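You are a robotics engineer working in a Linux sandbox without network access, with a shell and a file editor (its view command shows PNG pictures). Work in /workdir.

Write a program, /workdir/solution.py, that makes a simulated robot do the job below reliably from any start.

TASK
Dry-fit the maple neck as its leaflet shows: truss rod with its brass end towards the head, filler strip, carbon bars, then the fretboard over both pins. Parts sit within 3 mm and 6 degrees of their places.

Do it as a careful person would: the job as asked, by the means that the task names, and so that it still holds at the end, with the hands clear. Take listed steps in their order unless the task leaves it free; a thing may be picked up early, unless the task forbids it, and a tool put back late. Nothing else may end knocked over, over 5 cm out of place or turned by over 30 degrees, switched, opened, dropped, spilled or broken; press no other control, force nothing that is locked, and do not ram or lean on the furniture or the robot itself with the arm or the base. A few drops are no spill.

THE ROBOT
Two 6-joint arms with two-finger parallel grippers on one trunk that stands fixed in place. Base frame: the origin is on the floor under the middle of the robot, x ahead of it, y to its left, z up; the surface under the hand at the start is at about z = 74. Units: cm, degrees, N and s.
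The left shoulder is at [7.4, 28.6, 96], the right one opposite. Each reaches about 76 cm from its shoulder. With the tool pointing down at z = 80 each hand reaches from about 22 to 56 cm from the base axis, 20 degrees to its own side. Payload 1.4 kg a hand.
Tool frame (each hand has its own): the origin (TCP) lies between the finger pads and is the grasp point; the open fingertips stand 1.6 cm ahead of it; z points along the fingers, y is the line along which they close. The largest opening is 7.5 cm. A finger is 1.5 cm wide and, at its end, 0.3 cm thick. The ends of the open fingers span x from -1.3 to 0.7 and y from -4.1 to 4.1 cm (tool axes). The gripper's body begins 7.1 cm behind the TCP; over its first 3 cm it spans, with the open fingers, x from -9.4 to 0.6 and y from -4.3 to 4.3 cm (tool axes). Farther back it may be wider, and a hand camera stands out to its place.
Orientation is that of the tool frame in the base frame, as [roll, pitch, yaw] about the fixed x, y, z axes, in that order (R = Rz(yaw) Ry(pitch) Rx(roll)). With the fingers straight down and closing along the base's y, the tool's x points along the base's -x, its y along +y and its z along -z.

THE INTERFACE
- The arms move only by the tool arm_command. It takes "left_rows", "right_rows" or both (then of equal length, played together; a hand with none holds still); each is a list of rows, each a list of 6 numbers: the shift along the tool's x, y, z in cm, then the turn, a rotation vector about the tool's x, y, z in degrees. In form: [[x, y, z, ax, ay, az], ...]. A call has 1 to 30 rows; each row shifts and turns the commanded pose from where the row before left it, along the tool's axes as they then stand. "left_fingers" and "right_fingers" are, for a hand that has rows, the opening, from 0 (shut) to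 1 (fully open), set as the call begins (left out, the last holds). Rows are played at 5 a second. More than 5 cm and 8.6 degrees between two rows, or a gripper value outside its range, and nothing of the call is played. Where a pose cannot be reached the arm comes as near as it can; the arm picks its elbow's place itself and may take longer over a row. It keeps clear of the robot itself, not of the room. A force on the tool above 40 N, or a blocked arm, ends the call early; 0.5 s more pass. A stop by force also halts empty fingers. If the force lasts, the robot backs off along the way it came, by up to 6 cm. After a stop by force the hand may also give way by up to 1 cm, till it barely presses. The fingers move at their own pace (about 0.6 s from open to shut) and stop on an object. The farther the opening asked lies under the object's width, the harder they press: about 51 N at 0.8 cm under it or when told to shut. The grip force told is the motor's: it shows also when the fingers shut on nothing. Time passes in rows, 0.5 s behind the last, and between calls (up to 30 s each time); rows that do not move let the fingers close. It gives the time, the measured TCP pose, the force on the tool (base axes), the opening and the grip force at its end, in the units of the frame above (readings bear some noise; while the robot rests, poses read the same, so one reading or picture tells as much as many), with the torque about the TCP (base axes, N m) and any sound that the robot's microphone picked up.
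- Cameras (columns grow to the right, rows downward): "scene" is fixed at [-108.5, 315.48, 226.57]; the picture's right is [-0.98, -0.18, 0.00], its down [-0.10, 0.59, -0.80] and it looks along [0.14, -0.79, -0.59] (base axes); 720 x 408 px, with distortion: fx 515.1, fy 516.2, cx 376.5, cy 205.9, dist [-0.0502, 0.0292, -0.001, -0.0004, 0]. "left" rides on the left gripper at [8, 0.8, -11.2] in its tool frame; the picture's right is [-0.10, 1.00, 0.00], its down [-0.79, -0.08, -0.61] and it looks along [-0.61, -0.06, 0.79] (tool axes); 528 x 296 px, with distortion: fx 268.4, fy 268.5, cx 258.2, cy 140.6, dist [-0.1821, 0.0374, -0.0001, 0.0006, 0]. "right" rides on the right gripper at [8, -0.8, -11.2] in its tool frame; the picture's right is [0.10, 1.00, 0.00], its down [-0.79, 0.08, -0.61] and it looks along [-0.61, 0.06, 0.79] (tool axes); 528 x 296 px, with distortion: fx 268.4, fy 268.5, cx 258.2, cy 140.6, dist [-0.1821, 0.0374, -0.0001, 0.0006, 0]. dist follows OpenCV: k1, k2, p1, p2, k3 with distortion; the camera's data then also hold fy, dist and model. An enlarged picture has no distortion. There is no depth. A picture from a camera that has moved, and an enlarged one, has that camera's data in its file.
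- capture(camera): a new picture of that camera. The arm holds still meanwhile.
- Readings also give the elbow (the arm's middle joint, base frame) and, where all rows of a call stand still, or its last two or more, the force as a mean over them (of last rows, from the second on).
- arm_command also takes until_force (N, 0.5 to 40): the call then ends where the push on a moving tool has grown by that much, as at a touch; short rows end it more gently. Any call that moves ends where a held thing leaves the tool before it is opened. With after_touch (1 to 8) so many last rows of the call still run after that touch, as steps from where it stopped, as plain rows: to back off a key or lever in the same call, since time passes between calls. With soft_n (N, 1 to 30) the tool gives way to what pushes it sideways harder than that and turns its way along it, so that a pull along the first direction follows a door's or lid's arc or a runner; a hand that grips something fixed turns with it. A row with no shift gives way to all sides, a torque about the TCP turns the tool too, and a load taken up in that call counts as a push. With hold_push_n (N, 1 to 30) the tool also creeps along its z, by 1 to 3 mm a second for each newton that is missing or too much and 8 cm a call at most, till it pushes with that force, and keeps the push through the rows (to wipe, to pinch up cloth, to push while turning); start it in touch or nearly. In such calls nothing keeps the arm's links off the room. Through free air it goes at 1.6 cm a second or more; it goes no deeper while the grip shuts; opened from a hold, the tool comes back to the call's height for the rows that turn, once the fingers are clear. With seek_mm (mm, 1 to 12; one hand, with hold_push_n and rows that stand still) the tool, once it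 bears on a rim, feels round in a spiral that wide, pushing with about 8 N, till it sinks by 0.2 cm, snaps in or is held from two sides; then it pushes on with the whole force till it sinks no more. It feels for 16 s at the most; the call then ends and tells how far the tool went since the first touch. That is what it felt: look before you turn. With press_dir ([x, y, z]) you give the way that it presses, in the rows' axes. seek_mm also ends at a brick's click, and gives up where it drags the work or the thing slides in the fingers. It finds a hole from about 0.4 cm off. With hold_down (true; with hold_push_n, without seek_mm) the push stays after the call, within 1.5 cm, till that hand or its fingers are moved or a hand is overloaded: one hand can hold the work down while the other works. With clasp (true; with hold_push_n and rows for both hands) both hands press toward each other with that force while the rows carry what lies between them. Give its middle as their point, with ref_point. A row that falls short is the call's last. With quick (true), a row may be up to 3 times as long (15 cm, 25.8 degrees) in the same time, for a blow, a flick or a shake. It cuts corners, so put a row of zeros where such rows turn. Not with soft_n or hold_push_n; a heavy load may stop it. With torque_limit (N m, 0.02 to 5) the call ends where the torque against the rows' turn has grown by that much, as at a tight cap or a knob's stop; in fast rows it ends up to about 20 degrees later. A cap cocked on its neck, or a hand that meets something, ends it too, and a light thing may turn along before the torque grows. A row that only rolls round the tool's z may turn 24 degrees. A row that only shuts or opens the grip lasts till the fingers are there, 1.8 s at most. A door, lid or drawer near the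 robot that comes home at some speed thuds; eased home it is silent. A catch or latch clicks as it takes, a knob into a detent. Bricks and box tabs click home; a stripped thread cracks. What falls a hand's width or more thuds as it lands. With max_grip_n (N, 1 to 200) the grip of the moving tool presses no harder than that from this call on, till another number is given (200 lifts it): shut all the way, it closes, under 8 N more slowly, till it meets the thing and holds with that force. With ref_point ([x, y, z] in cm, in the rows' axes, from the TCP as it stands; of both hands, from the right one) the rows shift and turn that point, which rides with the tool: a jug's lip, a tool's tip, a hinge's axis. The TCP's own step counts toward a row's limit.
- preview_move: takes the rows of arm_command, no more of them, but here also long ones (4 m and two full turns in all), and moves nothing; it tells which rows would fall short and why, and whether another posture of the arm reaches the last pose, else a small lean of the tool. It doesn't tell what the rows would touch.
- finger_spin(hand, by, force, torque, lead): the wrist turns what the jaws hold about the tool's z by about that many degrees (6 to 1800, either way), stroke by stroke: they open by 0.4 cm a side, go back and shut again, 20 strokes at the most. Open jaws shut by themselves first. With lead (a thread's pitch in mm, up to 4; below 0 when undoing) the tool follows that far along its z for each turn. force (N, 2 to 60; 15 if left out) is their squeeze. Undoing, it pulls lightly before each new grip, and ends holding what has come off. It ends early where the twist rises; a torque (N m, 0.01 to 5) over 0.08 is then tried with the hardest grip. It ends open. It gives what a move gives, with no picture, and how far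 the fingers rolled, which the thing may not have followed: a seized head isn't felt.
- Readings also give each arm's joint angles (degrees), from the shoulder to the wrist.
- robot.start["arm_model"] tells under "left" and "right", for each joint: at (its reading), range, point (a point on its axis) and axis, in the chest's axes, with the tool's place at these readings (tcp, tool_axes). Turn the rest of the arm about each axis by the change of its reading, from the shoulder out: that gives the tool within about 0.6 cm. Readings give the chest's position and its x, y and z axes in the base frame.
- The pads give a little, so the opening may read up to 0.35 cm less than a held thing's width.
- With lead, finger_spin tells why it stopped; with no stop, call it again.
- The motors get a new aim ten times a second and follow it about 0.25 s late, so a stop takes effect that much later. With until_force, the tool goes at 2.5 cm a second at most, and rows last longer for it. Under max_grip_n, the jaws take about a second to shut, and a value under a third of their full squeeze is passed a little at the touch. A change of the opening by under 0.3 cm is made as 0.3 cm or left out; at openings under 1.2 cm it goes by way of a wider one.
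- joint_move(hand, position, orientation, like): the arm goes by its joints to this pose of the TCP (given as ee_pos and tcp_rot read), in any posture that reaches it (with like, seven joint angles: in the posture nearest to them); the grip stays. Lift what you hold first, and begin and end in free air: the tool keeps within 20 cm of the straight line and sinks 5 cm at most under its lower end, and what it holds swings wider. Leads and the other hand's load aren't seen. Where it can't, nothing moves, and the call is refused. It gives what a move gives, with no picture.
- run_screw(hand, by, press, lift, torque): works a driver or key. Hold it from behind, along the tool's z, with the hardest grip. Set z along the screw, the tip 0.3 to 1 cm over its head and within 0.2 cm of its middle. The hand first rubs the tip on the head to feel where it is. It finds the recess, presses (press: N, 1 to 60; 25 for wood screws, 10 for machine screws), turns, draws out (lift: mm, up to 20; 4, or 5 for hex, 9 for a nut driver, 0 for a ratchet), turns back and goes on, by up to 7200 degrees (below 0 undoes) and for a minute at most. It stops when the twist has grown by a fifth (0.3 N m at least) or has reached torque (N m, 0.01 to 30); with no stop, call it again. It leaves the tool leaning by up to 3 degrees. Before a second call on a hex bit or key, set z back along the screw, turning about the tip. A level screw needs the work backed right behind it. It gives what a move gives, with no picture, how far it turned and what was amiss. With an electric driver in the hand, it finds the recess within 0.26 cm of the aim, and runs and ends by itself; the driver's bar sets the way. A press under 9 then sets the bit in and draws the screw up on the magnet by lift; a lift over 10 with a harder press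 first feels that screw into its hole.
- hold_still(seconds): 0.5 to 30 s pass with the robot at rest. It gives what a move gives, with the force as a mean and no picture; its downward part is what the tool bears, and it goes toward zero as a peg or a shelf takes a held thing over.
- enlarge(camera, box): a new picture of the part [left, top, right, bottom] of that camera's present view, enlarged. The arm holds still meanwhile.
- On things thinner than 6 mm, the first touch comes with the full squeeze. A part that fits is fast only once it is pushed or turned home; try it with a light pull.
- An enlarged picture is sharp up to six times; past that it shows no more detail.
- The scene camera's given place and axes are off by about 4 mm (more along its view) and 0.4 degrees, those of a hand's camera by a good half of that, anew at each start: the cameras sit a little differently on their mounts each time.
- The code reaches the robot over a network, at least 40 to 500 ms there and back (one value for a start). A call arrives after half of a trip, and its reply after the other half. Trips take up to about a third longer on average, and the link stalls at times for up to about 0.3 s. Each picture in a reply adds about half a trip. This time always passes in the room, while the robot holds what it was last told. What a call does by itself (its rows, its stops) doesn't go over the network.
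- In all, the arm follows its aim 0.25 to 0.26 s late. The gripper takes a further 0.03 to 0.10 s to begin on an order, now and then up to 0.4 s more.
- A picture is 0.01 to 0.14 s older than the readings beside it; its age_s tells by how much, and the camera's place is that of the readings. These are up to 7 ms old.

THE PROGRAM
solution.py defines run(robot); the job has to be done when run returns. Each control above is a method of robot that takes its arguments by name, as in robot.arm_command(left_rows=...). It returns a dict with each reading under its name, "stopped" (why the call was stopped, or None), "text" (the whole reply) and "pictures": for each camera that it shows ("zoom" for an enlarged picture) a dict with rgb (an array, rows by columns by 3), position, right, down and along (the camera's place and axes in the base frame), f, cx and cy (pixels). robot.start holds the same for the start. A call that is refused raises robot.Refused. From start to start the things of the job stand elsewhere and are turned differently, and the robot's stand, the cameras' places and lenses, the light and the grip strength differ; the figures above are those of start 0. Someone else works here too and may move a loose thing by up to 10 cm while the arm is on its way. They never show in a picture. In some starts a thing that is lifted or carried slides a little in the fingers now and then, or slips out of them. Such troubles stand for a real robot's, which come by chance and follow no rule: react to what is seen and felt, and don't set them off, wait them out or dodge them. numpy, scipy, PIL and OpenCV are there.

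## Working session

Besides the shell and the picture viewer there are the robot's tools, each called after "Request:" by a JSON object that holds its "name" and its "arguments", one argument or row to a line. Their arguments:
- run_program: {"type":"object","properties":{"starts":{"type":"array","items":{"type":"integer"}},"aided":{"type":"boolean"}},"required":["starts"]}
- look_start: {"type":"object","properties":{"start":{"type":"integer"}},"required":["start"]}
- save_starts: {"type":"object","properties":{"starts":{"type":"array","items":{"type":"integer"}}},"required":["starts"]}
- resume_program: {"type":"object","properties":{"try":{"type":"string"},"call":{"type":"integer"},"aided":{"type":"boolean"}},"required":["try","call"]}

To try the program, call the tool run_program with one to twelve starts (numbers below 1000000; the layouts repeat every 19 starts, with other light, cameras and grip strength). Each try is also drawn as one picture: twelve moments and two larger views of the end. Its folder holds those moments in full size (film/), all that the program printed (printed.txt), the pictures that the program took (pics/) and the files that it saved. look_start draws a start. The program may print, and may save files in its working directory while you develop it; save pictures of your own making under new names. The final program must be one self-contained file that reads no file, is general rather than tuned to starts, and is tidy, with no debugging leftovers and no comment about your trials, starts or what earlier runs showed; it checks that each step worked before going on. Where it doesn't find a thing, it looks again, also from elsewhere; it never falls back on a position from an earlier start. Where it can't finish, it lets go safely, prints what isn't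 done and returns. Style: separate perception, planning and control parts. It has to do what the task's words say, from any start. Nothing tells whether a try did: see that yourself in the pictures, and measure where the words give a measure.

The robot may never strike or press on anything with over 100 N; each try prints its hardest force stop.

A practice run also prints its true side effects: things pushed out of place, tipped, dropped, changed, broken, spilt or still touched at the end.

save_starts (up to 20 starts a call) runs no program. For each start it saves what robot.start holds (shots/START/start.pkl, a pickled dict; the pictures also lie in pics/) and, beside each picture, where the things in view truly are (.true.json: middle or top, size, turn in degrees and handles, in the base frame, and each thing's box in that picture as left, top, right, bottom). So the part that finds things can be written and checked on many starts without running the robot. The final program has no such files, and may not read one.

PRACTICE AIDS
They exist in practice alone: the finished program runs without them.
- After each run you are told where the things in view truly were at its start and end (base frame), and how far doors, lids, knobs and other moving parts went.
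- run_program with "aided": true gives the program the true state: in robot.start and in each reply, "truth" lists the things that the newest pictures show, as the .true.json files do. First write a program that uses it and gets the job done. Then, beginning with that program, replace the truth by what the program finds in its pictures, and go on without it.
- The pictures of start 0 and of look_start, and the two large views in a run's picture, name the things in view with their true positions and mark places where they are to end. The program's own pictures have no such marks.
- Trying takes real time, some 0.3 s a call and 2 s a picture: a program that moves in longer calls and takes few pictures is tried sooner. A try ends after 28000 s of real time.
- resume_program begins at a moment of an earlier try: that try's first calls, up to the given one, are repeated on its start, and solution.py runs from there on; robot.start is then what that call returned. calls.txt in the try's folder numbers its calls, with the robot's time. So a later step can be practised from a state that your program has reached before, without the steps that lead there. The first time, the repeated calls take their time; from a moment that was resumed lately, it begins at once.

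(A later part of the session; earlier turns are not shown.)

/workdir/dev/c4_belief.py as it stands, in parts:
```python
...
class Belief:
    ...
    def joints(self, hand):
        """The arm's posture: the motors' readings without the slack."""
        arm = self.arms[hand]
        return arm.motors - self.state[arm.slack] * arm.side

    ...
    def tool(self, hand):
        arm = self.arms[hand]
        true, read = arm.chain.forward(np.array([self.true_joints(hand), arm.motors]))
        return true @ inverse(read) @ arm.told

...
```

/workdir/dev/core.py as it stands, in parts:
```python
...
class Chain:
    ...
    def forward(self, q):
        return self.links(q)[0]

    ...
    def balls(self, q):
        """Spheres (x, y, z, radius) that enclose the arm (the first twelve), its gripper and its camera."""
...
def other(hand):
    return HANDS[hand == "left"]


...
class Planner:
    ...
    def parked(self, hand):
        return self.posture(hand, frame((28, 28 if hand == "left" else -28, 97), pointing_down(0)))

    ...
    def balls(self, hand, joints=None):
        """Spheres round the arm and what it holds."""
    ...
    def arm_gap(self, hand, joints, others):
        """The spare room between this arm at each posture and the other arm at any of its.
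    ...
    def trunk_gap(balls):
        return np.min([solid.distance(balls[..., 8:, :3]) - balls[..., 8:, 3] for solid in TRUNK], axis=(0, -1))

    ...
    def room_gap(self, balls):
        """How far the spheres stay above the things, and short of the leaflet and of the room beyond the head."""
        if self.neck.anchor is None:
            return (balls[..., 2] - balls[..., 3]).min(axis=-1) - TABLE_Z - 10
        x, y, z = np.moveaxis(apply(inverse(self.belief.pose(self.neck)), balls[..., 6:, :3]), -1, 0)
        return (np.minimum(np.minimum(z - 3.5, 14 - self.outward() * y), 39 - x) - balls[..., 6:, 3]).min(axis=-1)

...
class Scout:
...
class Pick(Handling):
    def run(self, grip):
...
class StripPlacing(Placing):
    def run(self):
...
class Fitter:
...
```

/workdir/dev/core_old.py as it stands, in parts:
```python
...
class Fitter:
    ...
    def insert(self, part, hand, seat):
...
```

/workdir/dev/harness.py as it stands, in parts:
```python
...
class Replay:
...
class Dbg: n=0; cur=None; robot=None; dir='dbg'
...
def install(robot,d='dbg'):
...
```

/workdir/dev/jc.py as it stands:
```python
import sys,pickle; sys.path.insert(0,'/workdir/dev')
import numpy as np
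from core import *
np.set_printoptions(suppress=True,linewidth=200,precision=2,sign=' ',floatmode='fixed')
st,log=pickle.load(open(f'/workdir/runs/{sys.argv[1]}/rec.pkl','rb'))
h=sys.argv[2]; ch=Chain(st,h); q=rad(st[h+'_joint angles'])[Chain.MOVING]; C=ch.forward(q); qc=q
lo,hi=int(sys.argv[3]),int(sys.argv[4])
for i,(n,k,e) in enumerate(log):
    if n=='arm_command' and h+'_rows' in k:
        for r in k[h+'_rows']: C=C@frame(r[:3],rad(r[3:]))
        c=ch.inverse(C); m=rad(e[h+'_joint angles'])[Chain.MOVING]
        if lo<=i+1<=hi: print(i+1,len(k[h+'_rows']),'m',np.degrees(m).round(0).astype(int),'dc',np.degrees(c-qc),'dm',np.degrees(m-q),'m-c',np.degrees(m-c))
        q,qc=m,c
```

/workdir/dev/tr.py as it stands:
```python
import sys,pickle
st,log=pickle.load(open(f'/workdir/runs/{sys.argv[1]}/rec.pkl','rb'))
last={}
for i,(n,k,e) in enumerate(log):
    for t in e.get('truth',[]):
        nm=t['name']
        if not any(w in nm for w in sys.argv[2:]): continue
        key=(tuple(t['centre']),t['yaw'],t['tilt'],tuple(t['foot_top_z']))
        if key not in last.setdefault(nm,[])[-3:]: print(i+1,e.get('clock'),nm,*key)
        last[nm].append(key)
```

View /workdir/runs/013_start0/film.png

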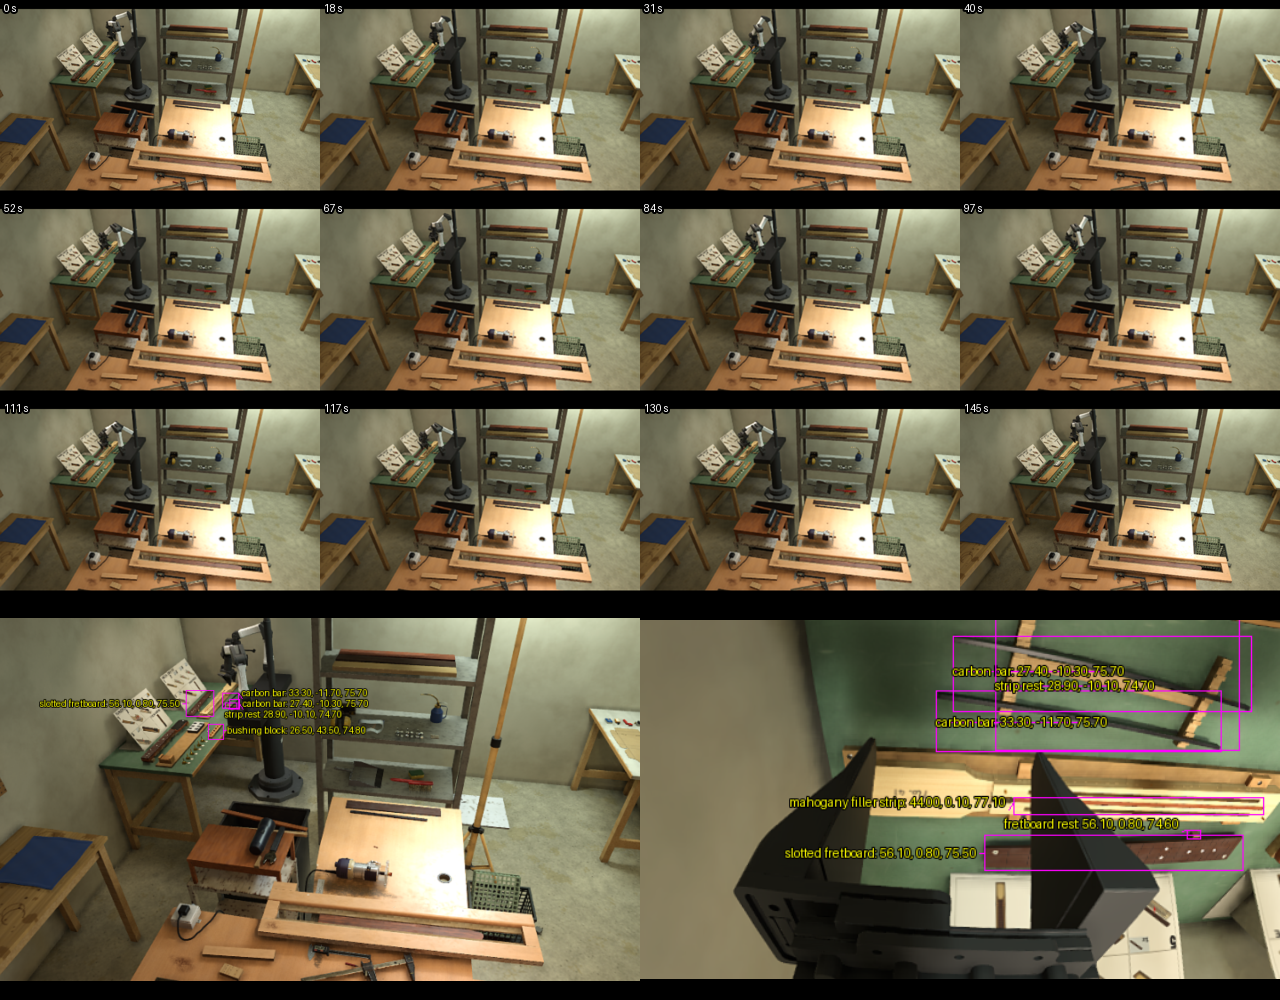

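```bash
cd /workdir; grep -v '^   pic' runs/013_start0/log.txt | cut -c1-150 | sed -n 12,62p; python3 dev/jc.py 013_start0 right 30 100
```

```text
[ 24.1] grasp miss [ 0.22 -0.04  1.32]
   go r 27s #18 [ 30.8 -12.1  77.3] dq [ 0.1  1.8  1.1 -3.4 -0.1 -0.1] eq [ 0.1  0.   0.  -0.  -0.1 -0.2] e [-0.02  0.05 -0.02] F [0.6, -1.1, 2.0] gap
[ 26.7] grasp miss [ 0.01 -0.08  0.  ]
[ 28.4] gap 0.51
   go r 31s #22 [ 30.7 -12.   83.1] dq [-0.  -7.9 -4.5 12.5 -0.  -0. ] eq [ 0.1  0.3  0.1 -0.3  0.1  0.2] e [-0.05  0.02 -0.22] F [-0.5, -0.8, -3.2] g
[ 31.4] see [2, 1, 2]
[ 31.4] truss rod in hand 0.51 [ 0.13 -0.02 -0.07] [ 0.66  0.07 -0.  ]
   go r 36s #27 [44.2 -3.2 84.1] dq [ -2.   37.4 -66.6  31.   -0.6  -8.4] eq [-0.1  0.6 -0.9  0.7 -0.2 -0.1] e [-0.01 -0.08 -0.1 ] F [-4.8, -4.2, -0.9
   go l 40s #28 [39.7 17.2 88.7] dq [-22.9   7.8 -15.9   7.3  -3.3  -7.3] eq [ 0.   0.1 -0.1  0.2  0.  -0.3] e [-0.04  0.01 -0.04] F [-0.1, -1.5, 1.6]
[ 39.5] see [2, 1, 2]
   go r 43s #32 [44.1 -3.  80.7] dq [ 0.2  1.6  4.3 -6.   0.1  0.6] eq [ 0.   0.   0.4 -0.2 -0.1  0.1] e [-0.1  -0.02 -0.17] F [-1.4, -1.2, 0.3] gap 0
[ 42.6] hover sW [ 0.41  0.07  0.5   0.4  -0.04  0.91  0.4  -0.14  1.32]
   go r 45s #35 [44.1 -2.9 80.5] dq [ 1.3 -0.  -0.4  0.1  3.6  0.8] eq [-0.   0.4  0.4 -0.4  0.1  0.1] e [-0.08 -0.09 -0.48] F [-1.5, -2.0, -1.3] gap 
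[ 45.0] dip sW [ 0.51 -0.04 -0.94  0.45 -0.05  0.65  0.39 -0.06  2.25]
   go r 47s #38 [44.1 -2.3 80.2] dq [ 0.4 -0.4 -0.4 -0.8 -0.8  0.1] eq [-0.1  0.7  0.3 -0.  -0.   0.1] e [-0.2  -0.26 -0.67] F [6.7, 3.4, -1.2] gap 0.
[ 47.2] slid sW [-0.1  -0.05 -0.81 -0.14 -0.07  0.39 -0.17 -0.09  1.6 ]
   go r 52s #41 [44.3 -2.6 79.2] dq [-1.  -0.7  1.9 -2.8 -3.3 -1.2] eq [-0.   0.8 -0.2  0.5  0.6  0. ] e [-0.16 -0.37 -0.53] F [-1.2, -0.1, -0.7] gap 
[ 52.3] sunk -0.46 sW [-0.13 -0.02 -0.81 -0.14  0.05 -0.53 -0.14  0.12 -0.25]
   go r 57s #45 [44.3 -2.6 85.1] dq [  0.   -1.9 -10.   11.9   0.   -0.1] eq [-0.1  0.9 -1.3  0.5 -0.  -0.3] e [ 0.19  0.   -0.18] F [1.2, 1.7, -1.1] 
[ 58.6] rims [np.float64(1.0), np.float64(1.0)]
   go r 63s #48 [ 40.  -20.7  85.6] dq [-22.2 -47.   77.8 -52.6   6.5  55.3] eq [-0.1  0.  -0.5  0.3  0.1 -0.2] e [ 0.21 -0.06  0.22] F [3.1, 1.4, -0.
[ 63.2] rims [np.float64(1.0), np.float64(1.0)]
[ 63.2] flush [True, True]
   go l 67s #51 [23.6  6.8 97.6] dq [ 30.7  -7.8 -15.   39.    8.3  45. ] eq [-0.3  0.  -0.2  0.  -0.1 -0.4] e [0.18 0.06 0.1 ] F [1.1, 1.0, -1.5] gap
   go r 70s #53 [ 24.9 -14.   97.1] dq [ 23.8 -18.1  -8.3  42.1   7.3  38.6] eq [-0.1 -0.2 -0.1 -0.3  0.1 -0.1] e [0.19 0.02 0.11] F [0.4, -0.9, -1.6]
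[ 69.5] candidates [(np.float64(15.6), array([25.5, -9.2]))]
[ 69.5] filler strip right [25.5  -9.26 75.8 ] grip [ 0.22 -0.    1.38] [ 0. 10.  0.]
   go l 73s #55 [28.6 26.8 97.2] dq [-44.8  -3.    4.8   6.7  -9.9 -43.7] eq [ 0.  -0.2  0.1 -0.5 -0.1  0.1] e [ 0.18 -0.07  0.02] F [2.7, -1.8, 0.2] 
   go r 78s #56 [ 25.  -11.5  83. ] dq [  6.6  16.5  16.5 -30.4 -15.3 -78.9] eq [ 0.   0.6 -0.3 -0.1  0.1 -0.1] e [ 0.11  0.06 -0.16] F [0.5, -1.5, 0.
   go l 84s #57 [28.2  9.9 85.1] dq [  29.    16.6    9.8  -19.9  -24.4 -107.3] eq [ 0.2  0.   0.3  0.1 -0.   0.3] e [-0.27  0.08 -0.13] F [-0.6, 0.8,
[ 84.2] see [2, 1, 2]
   go r 88s #61 [ 25.1 -11.4  78.6] dq [  0.2   6.5   3.9 -10.7   0.    0.3] eq [-0.2  0.2 -0.1 -0.   0.  -0.4] e [ 0.11 -0.08 -0.05] F [1.2, -0.9, 2.
[ 87.5] grasp miss [0.13 0.12 1.46]
   go r 90s #63 [ 25.  -11.2  77.2] dq [ 0.2  2.5  1.  -3.5 -0.   0.4] eq [-0.  -0.1 -0.4  0.1 -0.1  0.2] e [0.14 0.18 0.12] F [0.2, -0.6, 1.4] gap 2.
[ 89.9] grasp miss [-0.06  0.08  0.11]
   go r 93s #65 [ 24.9 -11.3  77.1] dq [ 0.   0.1  0.3 -0.2  0.1 -0.2] eq [ 0.2  0.1  0.1 -0.2  0.2  0. ] e [-0.01  0.02 -0.08] F [1.1, -0.5, 1.7] gap
[ 92.6] grasp miss [ 0.01 -0.03 -0.06]
[ 94.2] gap 0.48
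   go r 97s #69 [ 25.  -11.2  83.2] dq [ 0.  -9.5 -4.8 14.3 -0.   0. ] eq [-0.1 -0.4 -0.1 -0.1  0.   0.2] e [0.19 0.12 0.21] F [0.6, 0.3, -1.1] gap 0.
[ 97.3] see [2, 1, 2]
[ 97.3] filler strip in hand 0.48 [-0.04  0.01 -0.05] [-0.08  0.26 -0.13]
   go l 105s #74 [28.5 27.  97.1] dq [-29.1 -16.4 -10.1  20.3  24.7 106.8] eq [-0.1 -0.1  0.1 -0.2 -0.1 -0.2] e [0.06 0.03 0.01] F [-0.1, -0.8, -1.6] 
   go r 108s #75 [44.3 -1.6 84.3] dq [ -8.4  46.5 -77.6  33.9  -0.9 -14.2] eq [ 0.2 -0.4  0.1  0.1  0.   0.2] e [-0.11  0.11  0.3 ] F [-6.3, -4.0, -0.
   go l 111s #76 [40.2 17.  89.9] dq [ 14.8   5.9  15.1 -53.4   2.1  -0.7] eq [-0.1 -0.1  0.3  0.4  0.1 -0.2] e [-0.29  0.18 -0.23] F [-0.4, 0.4, 0.9]
[110.7] see [2, 1, 2]
   go r 114s #80 [44.1 -1.5 80.6] dq [ 0.   2.9  3.3 -5.2 -0.2 -0.5] eq [-0.   0.1 -0.3  0.4 -0.   0.1] e [-0.03 -0.04  0.03] F [-0.6, -1.0, 0.8] gap 
[113.9] hover ss [ 0.48 -0.    0.59  0.47 -0.02  1.13  0.46 -0.04  1.67]
   go r 116s #83 [44.1 -1.2 80.7] dq [ 1.6 -0.1  0.3 -0.6  4.1  1. ] eq [-0.1  0.1 -0.2  0.2 -0.3 -0.1] e [-0.02 -0.02 -0.02] F [-2.3, -2.6, -0.5] gap
[116.4] dip ss [ 0.35 -0.03 -0.32  0.29  0.02  1.2   0.23  0.07  2.72]
   go r 118s #86 [44.2 -0.9 80.6] dq [ 0.9 -0.1  0.2 -0.7  1.5  0.8] eq [-0.2  0.5 -0.9  0.5 -0.1 -0.4] e [ 0.14 -0.03 -0.05] F [-7.4, -7.1, -0.4] gap
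[118.3] slid ss [ 0.09  0.07 -0.62  0.01  0.13  1.19 -0.07  0.2   2.99]
32 9 m [ 38  62  50  70  87 -49] dc [ 0.16  2.17  4.32 -5.22 -0.05  0.50] dm [ 0.30  1.60  4.70 -6.20  0.00  0.70] m-c [-0.25 -0.45 -0.16  0.32 -0.72 -0.37]
35 6 m [ 40  62  50  69  90 -48] dc [ 1.31 -0.01 -0.26  0.05  3.61  0.79] dm [ 1.30  0.40  0.00 -0.30  3.70  0.90] m-c [-0.26 -0.04  0.10 -0.03 -0.63 -0.26]
38 5 m [ 40  63  50  68  90 -48] dc [ 0.39  0.00  0.00 -1.20 -2.00  0.24] dm [ 0.30  0.30 -0.10 -0.80 -0.90  0.20] m-c [-0.35  0.26 -0.01  0.37  0.48 -0.30]
41 20 m [ 38  63  52  66  87 -49] dc [-2.00  0.00  2.13 -2.79 -3.29 -2.13] dm [-1.40  0.10  1.70 -2.30 -2.70 -1.20] m-c [ 0.25  0.36 -0.44  0.86  1.07  0.63]
44 3 m [ 38  63  52  67  86 -50] dc [ 0.00  0.00  0.00  0.00  0.00  0.00] dm [-0.10  0.00 -0.10  0.60 -0.80 -0.10] m-c [ 0.15  0.36 -0.54  1.46  0.27  0.53]
45 11 m [ 38  62  40  79  86 -50] dc [ -0.09  -2.67 -11.11  13.72  -0.19  -0.14] dm [ -0.10  -1.00 -11.30  12.40   0.00  -0.40] m-c [ 0.14  2.03 -0.72  0.14  0.46  0.26]
46 3 m [ 38  61  41  79  86 -50] dc [ 0.00  0.00  0.00  0.00  0.00  0.00] dm [ 0.00 -0.50  0.20 -0.20  0.00  0.00] m-c [ 0.14  1.53 -0.52 -0.06  0.46  0.26]
48 18 m [  16   14  118   27   93    5] dc [-22.32 -46.61  77.57 -53.09   7.73  56.05] dm [-22.30 -47.00  77.30 -52.30   6.70  55.20] m-c [ 0.16  1.15 -0.79  0.73 -0.57 -0.59]
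53 10 m [ 40  -4 110  68 100  44] dc [ 24.56 -18.14  -9.65  43.20   7.37  38.41] dm [ 24.00 -18.30  -8.40  41.80   7.40  38.50] m-c [-0.39  0.98  0.45 -0.67 -0.54 -0.50]
56 19 m [ 47  13 126  38  85 -35] dc [  6.45  17.83  17.15 -31.49 -16.45 -80.01] dm [  6.60  17.00  16.10 -30.50 -15.30 -79.00] m-c [-0.24  0.16 -0.60  0.31  0.61  0.51]
61 10 m [ 47  20 130  27  85 -35] dc [  0.34   7.15   3.54 -10.76   1.47   1.30] dm [  0.10   6.70   3.80 -10.70   0.20   0.00] m-c [-0.48 -0.30 -0.34  0.38 -0.66 -0.79]
63 8 m [ 47  22 130  24  85 -35] dc [ 0.15  2.51  0.94 -3.55 -0.02  0.28] dm [ 0.20  2.40  0.60 -3.40 -0.10  0.60] m-c [-0.43 -0.41 -0.68  0.52 -0.74 -0.47]
65 9 m [ 47  22 130  23  85 -35] dc [ 0.01  0.05  0.22 -0.12  0.06 -0.18] dm [ 0.20  0.20  0.40 -0.40  0.30 -0.20] m-c [-0.24 -0.26 -0.50  0.24 -0.50 -0.50]
67 3 m [ 47  22 131  23  85 -35] dc [ 0.00  0.00  0.00  0.00  0.00  0.00] dm [ 0.00  0.00  0.10 -0.10  0.00  0.10] m-c [-0.24 -0.26 -0.40  0.14 -0.50 -0.40]
69 11 m [ 47  12 126  38  85 -34] dc [  0.09 -11.07  -5.49  14.95   0.05   0.13] dm [-0.10 -9.90 -4.90 14.20  0.00  0.20] m-c [-0.42  0.92  0.18 -0.61 -0.56 -0.33]
75 13 m [ 39  58  48  72  84 -49] dc [ -9.25  47.64 -77.77  33.78  -2.19 -15.08] dm [ -8.40  46.00 -77.50  34.00  -1.00 -14.10] m-c [ 0.43 -0.73  0.45 -0.39  0.64  0.65]
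80 9 m [ 39  61  51  67  84 -49] dc [ 0.94  2.45  4.16 -5.85  1.22  0.77] dm [ 0.20  3.00  2.90 -4.80  0.00 -0.30] m-c [-0.31 -0.18 -0.81  0.66 -0.58 -0.42]
83 7 m [ 40  61  51  66  88 -48] dc [ 1.58 -0.08  0.20 -0.51  4.07  1.07] dm [ 1.50  0.00  0.10 -0.40  3.80  0.90] m-c [-0.39 -0.09 -0.91  0.77 -0.86 -0.58]
86 4 m [ 41  62  50  66  90 -48] dc [ 0.77  0.00 -0.00 -0.49  1.24  0.63] dm [ 0.70  0.40 -0.70 -0.20  1.40  0.40] m-c [-0.46  0.31 -1.61  1.07 -0.70 -0.81]
89 22 m [ 39  62  54  63  84 -48] dc [-2.91  0.00  3.02 -3.22 -7.19 -0.86] dm [-2.10 -0.10  3.20 -3.50 -5.50 -0.70] m-c [ 0.35  0.21 -1.43  0.78  0.99 -0.65]
92 3 m [ 39  62  54  62  84 -48] dc [ 0.00  0.00  0.00  0.00  0.00  0.00] dm [-0.10  0.00 -0.10 -0.30  0.00  0.20] m-c [ 0.25  0.21 -1.53  0.48  0.99 -0.45]
93 12 m [ 39  59  44  74  84 -48] dc [ -0.01  -3.19 -11.42  12.57   1.73  -0.04] dm [ -0.10  -2.30 -10.10  12.10   0.10  -0.10] m-c [ 0.15  1.10 -0.21  0.01 -0.64 -0.51]
94 3 m [ 39  60  43  75  84 -48] dc [ 0.00  0.00  0.00  0.00  0.00  0.00] dm [ 0.00  0.20 -0.30  0.30  0.00  0.20] m-c [ 0.15  1.30 -0.51  0.31 -0.64 -0.31]
96 17 m [  20   15  115   28   94    9] dc [-18.27 -43.93  71.98 -46.30  10.28  57.71] dm [-18.20 -44.10  71.80 -46.30  10.40  57.40] m-c [ 0.22  1.13 -0.69  0.31 -0.52 -0.63]
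```

```bash
cd /workdir; grep -v '^   pic' runs/013_start5/log.txt | grep '^\[' | cut -c1-150 ; python3 dev/jc.py 013_start5 right 30 170
```

```text
[ 12.2] candidates [(np.float64(22.9), array([ 41.3, -17.6]))]
[ 12.2] truss rod right [ 41.36 -17.48  76.15] grip [ 0.2  -0.    1.22] [0. 6. 0.]
[ 21.9] see [2, 1, 2]
[ 21.9] brass -1 [0.06 0.07 0.07]
[ 25.3] grasp miss [0.08 0.15 1.4 ]
[ 27.8] grasp miss [-0.07  0.06  0.07]
[ 29.4] gap 0.49
[ 32.7] see [2, 1, 2]
[ 32.7] truss rod in hand 0.49 [ 0.07  0.01 -0.01] [-1.42  0.29 -0.  ]
[ 38.6] see [2, 1, 2]
[ 42.0] hover sW [ 0.65 -0.24 -0.02  0.64 -0.22  0.55  0.63 -0.19  1.12]
[ 45.7] hover sW [0.23 0.09 0.26 0.22 0.13 0.85 0.21 0.17 1.43]
[ 47.7] dip sW [ 0.54  0.02 -0.56  0.52 -0.15  0.41  0.49 -0.32  1.38]
[ 49.9] slid ss [-0.    0.05 -0.88 -0.03 -0.06  0.13 -0.05 -0.17  1.15]
[ 55.4] sunk -0.57 ss [-0.14 -0.03 -0.62 -0.14  0.04 -0.45 -0.14  0.11 -0.27]
[ 62.1] rims [np.float64(1.0), np.float64(1.0)]
[ 67.8] rims [np.float64(1.0), np.float64(1.0)]
[ 67.8] flush [True, True]
[ 74.3] candidates [(np.float64(11.9), array([ 35.6, -17.8])), (np.float64(8.6), array([ 30.1, -38.3]))]
[ 74.3] filler strip right [ 35.57 -18.13  75.8 ] grip [ 0.32 -0.    1.36] [ 0. 10.  0.]
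[ 89.9] see [2, 1, 2]
[ 93.2] grasp miss [-0.01  0.12  1.66]
[ 95.7] grasp miss [-0.04  0.29  0.16]
[ 98.8] grasp miss [ 0.02 -0.02 -0.11]
[101.9] grasp miss [-0.05  0.24  0.01]
[105.0] grasp miss [-0.07  0.08 -0.03]
[106.7] gap 0.46
[109.8] see [2, 1, 2]
[109.8] filler strip in hand 0.46 [ 0.02 -0.   -0.02] [ 0.23  0.1  -0.19]
[124.1] see [2, 1, 2]
[127.6] hover sW [0.43 0.08 0.64 0.43 0.08 1.14 0.42 0.09 1.63]
[129.9] dip sW [ 0.38  0.14  0.06  0.36  0.02  0.92  0.34 -0.09  1.78]
[134.1] sway ss [ 0.42 -0.12 -0.61  0.39 -0.06  0.48  0.36 -0.    1.56]
[136.2] slid ss [-0.03 -0.09 -0.6  -0.05 -0.07  0.33 -0.07 -0.06  1.26]
[141.8] sunk -0.23 ss [ 0.3  -0.   -0.48  0.3   0.08 -0.09  0.29  0.16  0.3 ]
[147.4] sunk -0.23 sW [ 0.15  0.05 -0.15  0.15  0.07 -0.23  0.15  0.08 -0.3 ]
[153.4] sunk -0.23 sW [-0.38  0.09  0.04 -0.38  0.05 -0.24 -0.38  0.01 -0.52]
[156.4] lifted sW [-0.41  0.37  2.06 -0.41  0.21  1.83 -0.42  0.05  1.6 ]
[159.4] hover sW [0.35 0.45 0.93 0.35 0.37 1.36 0.34 0.3  1.78]
[163.3] hover sW [0.39 0.3  0.53 0.39 0.2  0.98 0.38 0.11 1.42]
[167.1] hover sW [0.41 0.28 0.57 0.41 0.2  1.02 0.4  0.13 1.47]
[170.9] hover sW [ 0.46  0.03  0.32  0.46 -0.04  0.79  0.45 -0.1   1.26]
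[172.9] dip ss [ 0.32  0.01 -0.47  0.3   0.03  0.51  0.27  0.06  1.48]
[174.8] slid ss [ 0.05  0.04 -0.65  0.02 -0.03  0.45 -0.01 -0.1   1.55]
[180.4] sunk -0.22 ss [ 0.18  0.09 -0.47  0.18  0.05 -0.23  0.18  0.02  0.  ]
[186.2] sunk -0.22 sW [ 0.05  0.17 -0.08  0.05  0.06 -0.22  0.05 -0.04 -0.37]
[192.2] sunk -0.22 sW [-0.31  0.19 -0.04 -0.31  0.03 -0.23 -0.31 -0.13 -0.41]
[195.2] lifted sW [-0.26  0.25  1.96 -0.26  0.06  1.83 -0.27 -0.12  1.7 ]
[198.4] hover sW [0.49 0.12 0.14 0.48 0.08 0.73 0.47 0.04 1.32]
[202.3] hover sW [0.3  0.17 0.9  0.3  0.23 1.33 0.29 0.29 1.75]
[206.1] hover sW [ 0.47  0.09  0.11  0.46  0.04  0.61  0.46 -0.01  1.11]
[209.9] hover sW [0.3  0.17 0.88 0.3  0.19 1.26 0.3  0.21 1.65]
[212.4] dip sW [ 0.23 -0.06 -0.1   0.22 -0.2   0.65  0.2  -0.34  1.39]
[216.6] sway sW [ 0.19 -0.05 -0.11  0.18 -0.01  0.64  0.16  0.03  1.38]
[221.7] sway sW [ 0.01 -0.25 -0.13 -0.   -0.15  0.43 -0.01 -0.04  0.98]
[224.5] lifted sW [ 0.12 -0.31  1.82  0.11 -0.14  2.42  0.1   0.03  3.01]
[224.5] Traceback (most recent call last):
[224.5] EXC Trouble('the filler strip did not go into its channel') [('main', 63), ('job', 4), ('run', 1616), ('fit', 1600), ('run', 1479)]
32 10 m [  15   66   44   73   86  103] dc [-0.16  2.16  4.14 -5.66  0.01  0.22] dm [-0.30  2.80  2.40 -4.20 -0.20 -0.10] m-c [-0.33  0.03 -0.82  1.04 -0.40 -0.77]
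35 13 m [  15   66   44   73   86  103] dc [ 0.16 -0.06 -0.62  0.11  0.04  0.17] dm [ 0.50 -0.20 -0.50 -0.30  0.30  0.40] m-c [ 0.01 -0.12 -0.70  0.63 -0.14 -0.53]
38 4 m [  15   66   44   73   87  104] dc [ 0.13 -0.09  0.04  1.30  1.09  0.36] dm [ 0.00 -0.10  0.60  0.20  1.00  0.60] m-c [-0.12 -0.13 -0.14 -0.47 -0.23 -0.29]
41 5 m [  16   66   45   72   87  104] dc [ 0.94 -0.00 -0.00 -1.71  0.06  0.52] dm [ 0.80  0.10  0.60 -1.20  0.30  0.50] m-c [-0.26 -0.03  0.46  0.03  0.01 -0.31]
44 22 m [  15   67   45   70   85  103] dc [-1.55  0.68  1.38 -2.33 -3.66 -1.95] dm [-1.00  0.70  0.30 -1.30 -2.20 -1.20] m-c [ 0.29 -0.01 -0.62  1.06  1.46  0.44]
47 3 m [  15   67   45   70   84  103] dc [ 0.00  0.00  0.00  0.00  0.00  0.00] dm [-0.10  0.00  0.10 -0.30 -0.60  0.00] m-c [ 0.19 -0.01 -0.52  0.76  0.86  0.44]
48 12 m [  15   66   32   84   84  102] dc [ -0.24  -1.84 -13.55  14.22  -0.09  -0.02] dm [ -0.30  -0.60 -13.60  13.50  -0.50  -0.40] m-c [ 0.13  1.23 -0.57  0.04  0.45  0.06]
49 3 m [  15   66   31   84   84  102] dc [ 0.00  0.00  0.00  0.00  0.00  0.00] dm [ 0.00 -0.30 -0.30  0.50  0.00  0.00] m-c [ 0.13  0.93 -0.87  0.54  0.45  0.06]
51 24 m [ -2  22 104  23  80 -16] dc [ -17.08  -43.49   72.37  -61.14   -3.67 -119.15] dm [ -17.00  -43.40   72.70  -61.00   -3.80 -118.70] m-c [ 0.20  1.02 -0.54  0.67  0.33  0.51]
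56 10 m [  13    0  104   64   93   11] dc [ 16.30 -21.37  -1.65  42.12  13.85  28.51] dm [ 15.70 -22.00  -0.40  40.80  12.70  27.10] m-c [-0.40  0.39  0.71 -0.65 -0.83 -0.90]
59 19 m [   8   18  123   40   80   90] dc [ -5.64  18.17  20.17 -24.42 -14.24  78.99] dm [ -5.00  17.10  19.40 -23.60 -12.80  79.50] m-c [ 0.24 -0.68 -0.06  0.17  0.61 -0.39]
64 10 m [   9   25  125   31   80   90] dc [ 1.34  7.17  2.80 -9.83  0.94  0.23] dm [ 0.70  7.30  2.50 -9.50 -0.40 -0.20] m-c [-0.40 -0.54 -0.36  0.50 -0.73 -0.82]
66 8 m [   9   28  126   28   80   91] dc [ 0.20  2.85  0.47 -3.16  0.39  0.21] dm [ 0.40  2.60  0.40 -3.20  0.70  0.50] m-c [-0.20 -0.80 -0.43  0.46 -0.43 -0.53]
68 11 m [   9   28  126   28   80   90] dc [-0.06  0.28 -0.02  0.06 -0.10 -0.19] dm [-0.30  0.70  0.00  0.20 -0.50 -0.50] m-c [-0.45 -0.37 -0.40  0.60 -0.83 -0.84]
70 11 m [   9   28  126   27   80   91] dc [ 0.15 -0.20 -0.02 -0.08  0.27  0.17] dm [ 0.30 -0.40  0.10 -0.50  0.50  0.40] m-c [-0.30 -0.57 -0.28  0.18 -0.60 -0.61]
72 11 m [  10   28  126   28   80   91] dc [-0.05  0.10 -0.09  0.27 -0.08 -0.13] dm [ 0.20  0.00  0.00  0.30  0.10  0.00] m-c [-0.04 -0.67 -0.19  0.21 -0.42 -0.48]
74 3 m [   9   28  126   28   80   91] dc [ 0.00  0.00  0.00  0.00  0.00  0.00] dm [-0.10  0.00  0.20 -0.20  0.00  0.10] m-c [-0.14 -0.67  0.01  0.01 -0.42 -0.38]
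76 11 m [   9   18  122   41   80   91] dc [ -0.01 -10.88  -4.68  13.77   0.01   0.13] dm [ 0.00 -9.30 -4.40 13.20  0.00  0.20] m-c [-0.14  0.91  0.29 -0.56 -0.43 -0.31]
82 12 m [  15   60   48   71   82  103] dc [  5.59  43.06 -73.31  29.70   1.51  12.52] dm [  5.60  41.70 -73.90  30.40   1.40  12.20] m-c [-0.13 -0.45 -0.30  0.14 -0.54 -0.63]
87 10 m [  15   62   52   65   82  103] dc [ 0.05  2.51  3.97 -6.03  0.58  0.19] dm [ 0.10  2.10  4.30 -6.00  0.70  0.20] m-c [-0.09 -0.86  0.03  0.17 -0.42 -0.62]
90 5 m [  16   63   51   66   84  104] dc [ 0.83  0.16 -0.19  0.93  2.21  0.87] dm [ 0.40  0.50 -0.70  0.70  1.10  0.70] m-c [-0.52 -0.53 -0.48 -0.06 -1.52 -0.79]
93 15 m [  16   63   52   65   85  104] dc [ 0.08  0.00  0.00 -0.81  0.23 -1.34] dm [ 0.40  0.00  0.70 -0.80  1.00 -0.20] m-c [-0.20 -0.53  0.22 -0.04 -0.75  0.35]
96 4 m [  16   63   52   64   84  104] dc [ 0.39  0.00 -0.00 -0.44 -1.26  1.28] dm [ 0.40  0.00  0.30 -0.70 -0.30  0.50] m-c [-0.18 -0.53  0.52 -0.31  0.21 -0.43]
99 22 m [  15   63   53   64   83  103] dc [-1.78  0.53  1.44 -2.19 -2.33 -2.11] dm [-1.30  0.60  0.10 -0.70 -1.70 -1.20] m-c [ 0.30 -0.45 -0.82  1.18  0.84  0.48]
102 22 m [  15   64   53   63   81  103] dc [-0.04  0.15  0.93 -1.19 -1.11  1.28] dm [-0.20  0.10  0.70 -0.80 -1.30  0.00] m-c [ 0.14 -0.50 -1.05  1.57  0.65 -0.80]
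105 24 m [  16   64   53   62   81  104] dc [ 1.11  0.15  0.25  0.45  1.36  0.44] dm [ 0.70  0.00  0.10 -0.50 -0.20  0.60] m-c [-0.27 -0.65 -1.20  0.62 -0.91 -0.64]
108 9 m [  15   63   50   67   81  104] dc [-1.03 -2.97 -4.71  5.28 -1.74 -0.03] dm [-0.40 -0.60 -3.70  4.50 -0.30  0.20] m-c [ 0.36  1.73 -0.19 -0.17  0.53 -0.41]
111 9 m [  15   63   49   67   83  103] dc [ 0.58  2.96  0.28 -0.60  2.92 -0.46] dm [ 0.10  0.50 -0.30  0.10  1.90 -0.60] m-c [-0.13 -0.74 -0.76  0.54 -0.49 -0.55]
114 13 m [  15   64   49   67   83  103] dc [ 0.03  0.23  0.05  0.19 -0.01 -0.07] dm [ 0.00  0.40  0.00  0.10 -0.10  0.00] m-c [-0.16 -0.56 -0.82  0.44 -0.58 -0.48]
117 13 m [  15   64   49   67   83  103] dc [ 0.00 -0.06  0.11  0.03  0.08 -0.13] dm [ 0.00 -0.10  0.10 -0.10  0.10 -0.10] m-c [-0.16 -0.60 -0.83  0.31 -0.56 -0.45]
120 13 m [  15   63   51   66   83  103] dc [ 0.03  0.01  0.04  0.08 -0.01 -0.06] dm [ 0.00 -0.40  1.30 -0.70  0.00  0.00] m-c [-0.19 -1.01  0.43 -0.47 -0.55 -0.39]
123 4 m [  16   64   49   67   84  104] dc [ 0.66  0.28 -0.70  0.37  1.62  0.37] dm [ 0.60  0.90 -1.30  0.60  1.40  0.30] m-c [-0.24 -0.39 -0.17 -0.23 -0.77 -0.46]
126 3 m [  16   64   50   67   84  104] dc [ 0.39 -0.00 -0.00 -0.13  0.10  0.49] dm [ 0.50 -0.10  0.10  0.00  0.30  0.60] m-c [-0.14 -0.49 -0.07 -0.10 -0.57 -0.35]
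129 22 m [  15   65   50   65   82  103] dc [-1.77  0.44  1.90 -2.55 -3.83 -2.02] dm [-1.40  0.70  0.90 -1.60 -2.50 -1.20] m-c [ 0.23 -0.23 -1.07  0.84  0.76  0.47]
132 23 m [  15   65   51   64   81  103] dc [-0.02  0.06  0.61 -0.73 -0.67  1.22] dm [-0.10 -0.20  0.70 -0.70 -1.00  0.20] m-c [ 0.15 -0.49 -0.98  0.87  0.42 -0.55]
135 24 m [  15   65   51   64   81  104] dc [ 1.04  0.10  0.24  0.55  1.58  0.38] dm [ 0.60  0.00 -0.10 -0.10  0.10  0.50] m-c [-0.29 -0.60 -1.32  0.22 -1.06 -0.43]
138 9 m [  15   64   46   70   81  104] dc [-0.96 -2.61 -5.18  5.48 -1.74  0.04] dm [-0.40 -0.10 -4.60  5.30 -0.30  0.00] m-c [ 0.27  1.91 -0.75  0.04  0.38 -0.47]
141 9 m [  15   64   49   67   83  103] dc [ 0.63  1.85  2.59 -2.59  2.95 -0.68] dm [ 0.20 -0.20  2.40 -2.30  2.20 -0.60] m-c [-0.17 -0.14 -0.94  0.33 -0.36 -0.39]
144 13 m [  15   64   49   67   83  103] dc [ 0.03 -0.36  0.31 -0.20 -0.15 -0.06] dm [ 0.10 -0.80  0.30 -0.20 -0.20 -0.20] m-c [-0.10 -0.58 -0.94  0.33 -0.42 -0.52]
147 13 m [  15   64   49   67   83  103] dc [-0.05  0.15  0.25 -0.15  0.02  0.13] dm [-0.10  0.70  0.20 -0.20  0.00  0.20] m-c [-0.15 -0.03 -0.99  0.28 -0.44 -0.46]
150 13 m [  15   64   49   67   82  103] dc [ 0.05 -0.24 -0.13  0.18  0.02 -0.02] dm [ 0.00 -0.50 -0.40  0.40 -0.20 -0.20] m-c [-0.19 -0.29 -1.26  0.50 -0.65 -0.64]
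153 6 m [  16   64   49   68   84  104] dc [ 0.94  0.08  0.21  1.04  2.83  1.00] dm [ 0.80  0.40  0.40  0.20  1.70  1.20] m-c [-0.33  0.03 -1.07 -0.34 -1.78 -0.44]
156 15 m [  16   64   49   67   84  104] dc [ 0.06 -0.00 -0.00 -1.32  0.37 -1.43] dm [ 0.10  0.20 -0.50 -0.20  0.30 -0.50] m-c [-0.29  0.23 -1.57  0.78 -1.85  0.49]
159 19 m [  16   64   49   67   85  104] dc [ 0.08 -0.00 -0.00 -0.01  0.22  0.19] dm [ 0.20 -0.10  0.60 -0.50  0.10  0.10] m-c [-0.17  0.13 -0.97  0.28 -1.98  0.40]
162 8 m [  16   64   45   72   84  103] dc [-0.87 -2.24 -4.29  5.13 -2.62 -0.03] dm [-0.40 -0.20 -4.30  4.90 -0.20 -0.30] m-c [ 0.30  2.17 -0.98  0.05  0.45  0.13]
```

```bash
cd /workdir; grep -v '^   pic' runs/013_start0/log.txt | cut -c1-150 | tail -28 | head -12; python3 dev/tr.py 013_start1 filler rod | head -30; cat > /tmp/r.py <<'E'
import sys; sys.path.insert(0,'/workdir/dev')
from harness import *
import io,contextlib
r=Replay('/workdir/runs/013_start0/rec.pkl'); 
Dbg.out=io.StringIO()
with contextlib.redirect_stdout(io.StringIO()):
    install(r,'/workdir/v/dbg'); F=Fitter(r)
    try: F.run()
    except BaseException as e:
        tb=e.__traceback__
        while tb.tb_next: tb=tb.tb_next
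        L=tb.tb_frame.f_locals
P=F.planner; B=F.belief; hand=L['hand']; goal=L['joints']
print(hand,np.degrees(goal),np.degrees(B.joints(hand)),np.degrees(B.joints(other(hand))), B.tool(hand)[:3,3],B.tool(other(hand))[:3,3], B.arms[hand].chain.forward(goal)[:3,3])
for h,g in((hand,goal),(other(hand),P.parked(other(hand)))):
    j=np.linspace(B.joints(h),g,14); balls=P.balls(h,j)
    print(h,P.arm_gap(h,j,B.joints(other(h))),P.trunk_gap(balls),P.room_gap(balls),sep='\n')
E
python3 /tmp/r.py
```

```text
[134.9] rims [np.float64(1.0), np.float64(1.0)]
[134.9] flush [True, True]
   go l 138s #99 [23.5  6.8 97.5] dq [ 30.1  -2.7 -20.   46.6   7.5  45.4] eq [-0.  -0.4  0.4 -0.2 -0.2 -0.1] e [-0.08  0.04  0.  ] F [0.3, 2.5, -1.9]
   go r 141s #101 [ 24.8 -14.2  97. ] dq [ 19.3 -19.3  -5.4  40.3   5.5  34.5] eq [-0.3 -0.7  0.6 -0.6 -0.3 -0.4] e [ 0.02 -0.1   0.02] F [0.7, -1.1, 
[141.3] candidates [(np.float64(29.6), array([ 34.2, -10.7])), (np.float64(27.1), array([28. , -9.5])), (np.float64(8.3), array([ 39.5, -21. ])), (np.
[141.3] first carbon bar left [ 34.32 -10.72  76.14] grip [-0.21 -0.    1.26] [  0. -10.   0.]
   go r 145s #103 [ 26.5 -28.9  97. ] dq [-37.1   3.2  -1.6   8.8  -8.5 -36.3] eq [-0.   0.4  0.  -0.2 -0.  -0.1] e [ 0.07 -0.02 -0.14] F [-2.6, 1.0, 
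[145.0] Traceback (most recent call last):
  File "/workdir/dev/harness.py", line 63, in main
    try: fn(r)
         ~~^^^
  File "solution.py", line 4, in job
1 2.9 truss rod (31.2, -19.8, 75.7) -137.0 0 (75.2, 76.1)
1 2.9 mahogany filler strip (27.1, -15.4, 75.5) -137.0 0 (75.2, 75.8)
20 36.6 truss rod (31.1, -19.7, 75.7) -137.0 0 (75.2, 76.2)
22 40.1 truss rod (31.4, -19.5, 81.3) -136.0 6 (78.7, 83.9)
22 40.1 mahogany filler strip (27.0, -15.4, 75.5) -136.0 0 (75.2, 75.8)
27 44.5 truss rod (37.1, -31.9, 82.3) -134.0 1 (81.6, 82.9)
31 None truss rod (37.1, -32.0, 82.3) -134.0 1 (81.6, 82.9)
32 51.4 truss rod (37.0, -32.0, 78.8) -134.0 2 (78.0, 79.5)
35 55.1 truss rod (37.1, -32.1, 79.1) -134.0 1 (78.3, 79.9)
38 58.9 truss rod (37.0, -31.8, 79.5) -135.0 6 (77.4, 81.6)
41 64.2 truss rod (37.1, -32.1, 79.5) -135.0 7 (77.1, 82.0)
44 67.3 truss rod (37.4, -31.7, 79.8) -135.0 11 (76.9, 82.7)
45 None truss rod (37.4, -31.6, 79.8) -135.0 11 (76.9, 82.7)
47 73.9 truss rod (37.4, -31.8, 77.6) -135.0 4 (76.8, 78.4)
50 76.3 truss rod (37.4, -31.9, 76.3) -135.0 0 (75.8, 76.8)
left [ 57.77  58.28  50.98  61.73  82.27 -36.81] [ 50.8    0.6  104.    64.9   97.75  48.42] [  2.55  -1.   108.7   76.7   91.19   7.04] [24.28  8.15 97.27] [ 28.05 -27.99  96.85] [ 32.91 -12.02  82.99]
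left
[17.21 15.3  13.44 11.65  9.94  8.34  6.89  5.63  4.6   2.92  1.34  0.02 -0.93 -1.41]
[4.95 4.89 4.68 4.3  3.75 5.35 7.06 8.65 8.86 9.08 9.26 9.41 9.52 9.59]
[14.34 14.1  13.72 13.19 12.52 11.71 10.76  9.67  8.45  7.1   5.61  4.01  2.3   0.48]
right
[17.21 17.2  17.2  17.2  17.2  17.19 17.19 17.19 17.19 17.18 17.18 17.18 17.17 17.17]
[6.72 6.72 6.73 6.74 6.74 6.75 6.75 6.76 6.77 6.77 6.78 6.79 6.79 6.8 ]
[1.59 1.59 1.6  1.6  1.6  1.6  1.6  1.6  1.6  1.6  1.61 1.61 1.61 1.61]
```

```bash
cd /workdir; cut -c1-200 runs/013_start1/log.txt | tail -42 | head -26; cat dev/sh.py; cat > /tmp/r.py <<'E'
import sys; sys.path.insert(0,'/workdir/dev')
from harness import *
import io,contextlib
r=Replay('/workdir/runs/013_start1/rec.pkl'); 
Dbg.out=io.StringIO(); V=[]
sv=Scout.survey
def s2(s,*a): v=sv(s,*a); V.append(v); return v
Scout.survey=s2
with contextlib.redirect_stdout(io.StringIO()):
    install(r,'/workdir/v/dbg'); F=Fitter(r)
    try: F.run()
    except BaseException as e: pass
im=[np.clip(np.exp(v.colour)*70*(v.detail>0)[...,None],0,255).astype(np.uint8)[60:420,:,::-1] for v in V]
cv2.imwrite('/workdir/v/s.png',cv2.resize(np.hstack(im),None,fx=2,fy=2))
E
python3 /tmp/r.py
```

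```text
   pic 30 r z2.1 neck 213/1.00 rod 52/1.00
   pic 31 l z2.3 neck 274/0.97 rod 94/1.00
[ 73.9] sunk -0.49 ss [-0.07  0.13 -0.73 -0.08  0.02 -0.38 -0.08 -0.08 -0.03]
   go r 79s #51 [ 37.4 -31.7  85.1] dq [-0.  -7.3 -4.7 11.9 -0.  -0. ] eq [-0.3  0.6 -1.   1.2  0.  -0.5] e [ 0.01 -0.19  0.09] F [-0.5, 0.2, -2.8] gap 1.51
   pic 32 l z4.4 neck 217/1.00 neck 217/1.00
[ 81.1] rims [np.float64(1.0), np.float64(1.0)]
   go r 86s #54 [ 20.8 -44.1  88.6] dq [-59.6 -58.4  48.4 -21.7 -28.5   5.1] eq [ 0.2  0.9 -1.6  1.2  0.3 -0.1] e [ 0.11 -0.18  0.42] F [1.2, -0.7, 1.1] gap 7.51
   pic 33 r z1.0 neck 220/0.86 |neck [0.36 0.21 0.12] [ 0.64 -0.87  0.36]
   pic 34 r z3.3 neck 285/0.77 neck 285/0.77
[ 85.9] rims [np.float64(0.689655172413793), np.float64(0.8666666666666666)]
[ 85.9] flush [True, True]
   go l 90s #57 [27.4 -8.3 96.7] dq [ 17.8 -30.8  27.8  18.3  21.3  25.8] eq [ 0.1  0.6 -0.5  0.3  0.2  0.2] e [-0.02 -0.13 -0.21] F [2.9, -2.8, 1.1] gap 7.51
   pic 35 l z1.0 neck 172/1.00 |neck [-0.07  0.1   0.17] [ 0.41 -0.07  0.16]
   go r 95s #59 [ 15.6 -28.5  97.2] dq [ 49.1   3.8 -22.9  49.9  17.7  58.6] eq [-1.6  1.  -0.9  0.8 -0.1 -1.8] e [ 0.03 -0.35  0.27] F [-1.6, -1.5, -2.2] gap 7.51
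   pic 36 r z1.0 neck 118/1.00 fill 78/0.89/0.85 fill 46/0.93
[ 95.1] candidates [(np.float64(20.5), array([32.9, -9.1])), (np.float64(7.9), array([32.7, -1.5]))]
[ 95.1] filler strip right [32.97 -9.24 75.79] grip [-0.1   0.    1.32] [-0. -2.  0.]
   go l 101s #61 [28.2 27.9 97.3] dq [-56.7 -26.4  30.1  19.6  -0.3   3.3] eq [ 0.1  0.1 -0.4  0.1 -0.2 -0. ] e [ 0.13 -0.07  0.11] F [2.4, -1.2, 1.3] gap 7.51
   go r 105s #62 [33.5 -8.5 83.6] dq [ 44.3  60.8 -32.3 -32.4   2.7 -28. ] eq [-0.4 -0.5 -0.2  0.8 -0.5 -0.6] e [-0.03 -0.17  0.41] F [-2.5, -1.6, 1.1] gap 7.51
   go l 111s #63 [45.   8.2 86.6] dq [ 15.2  33.2 -12.3 -38.4 -40.  -68.4] eq [-0.   0.  -0.1  0.1 -0.1 -0.2] e [ 0.03 -0.01  0.05] F [-2.9, 0.6, 0.2] gap 7.51
   pic 37 l z1.0 fill 68/0.67 |stri [-0.04 -0.09 -0.12] [-0.19  0.29 -0.22]
   pic 38 r z1.0 neck 140/1.00 fill 51/0.80 |neck [ 0.09 -0.12 -0.07] [-0.35 -0.07 -0.12]
   pic 39 l z3.3 fill 141/0.40
[110.7] see [1, 1, 0]
[110.7] Traceback (most recent call last):
  File "/workdir/dev/harness.py", line 63, in main
import sys,cv2; sys.path.insert(0,'/workdir/dev')
from dbg import sheet
d=sys.argv[1]; d=d if d.startswith('v/') else f'runs/{d}/dbg'
ns=[]
for a in sys.argv[2:]:
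    if '-' in a: x,y=a.split('-'); ns+=list(range(int(x),int(y)+1))
    else: ns.append(int(a))
ims=[cv2.imread(f'/workdir/{d}/{n:03d}.jpg') for n in ns]
sheet([i for i in ims if i is not None],2 if len(ns)<=4 else 3,'/workdir/v/s.png')
```

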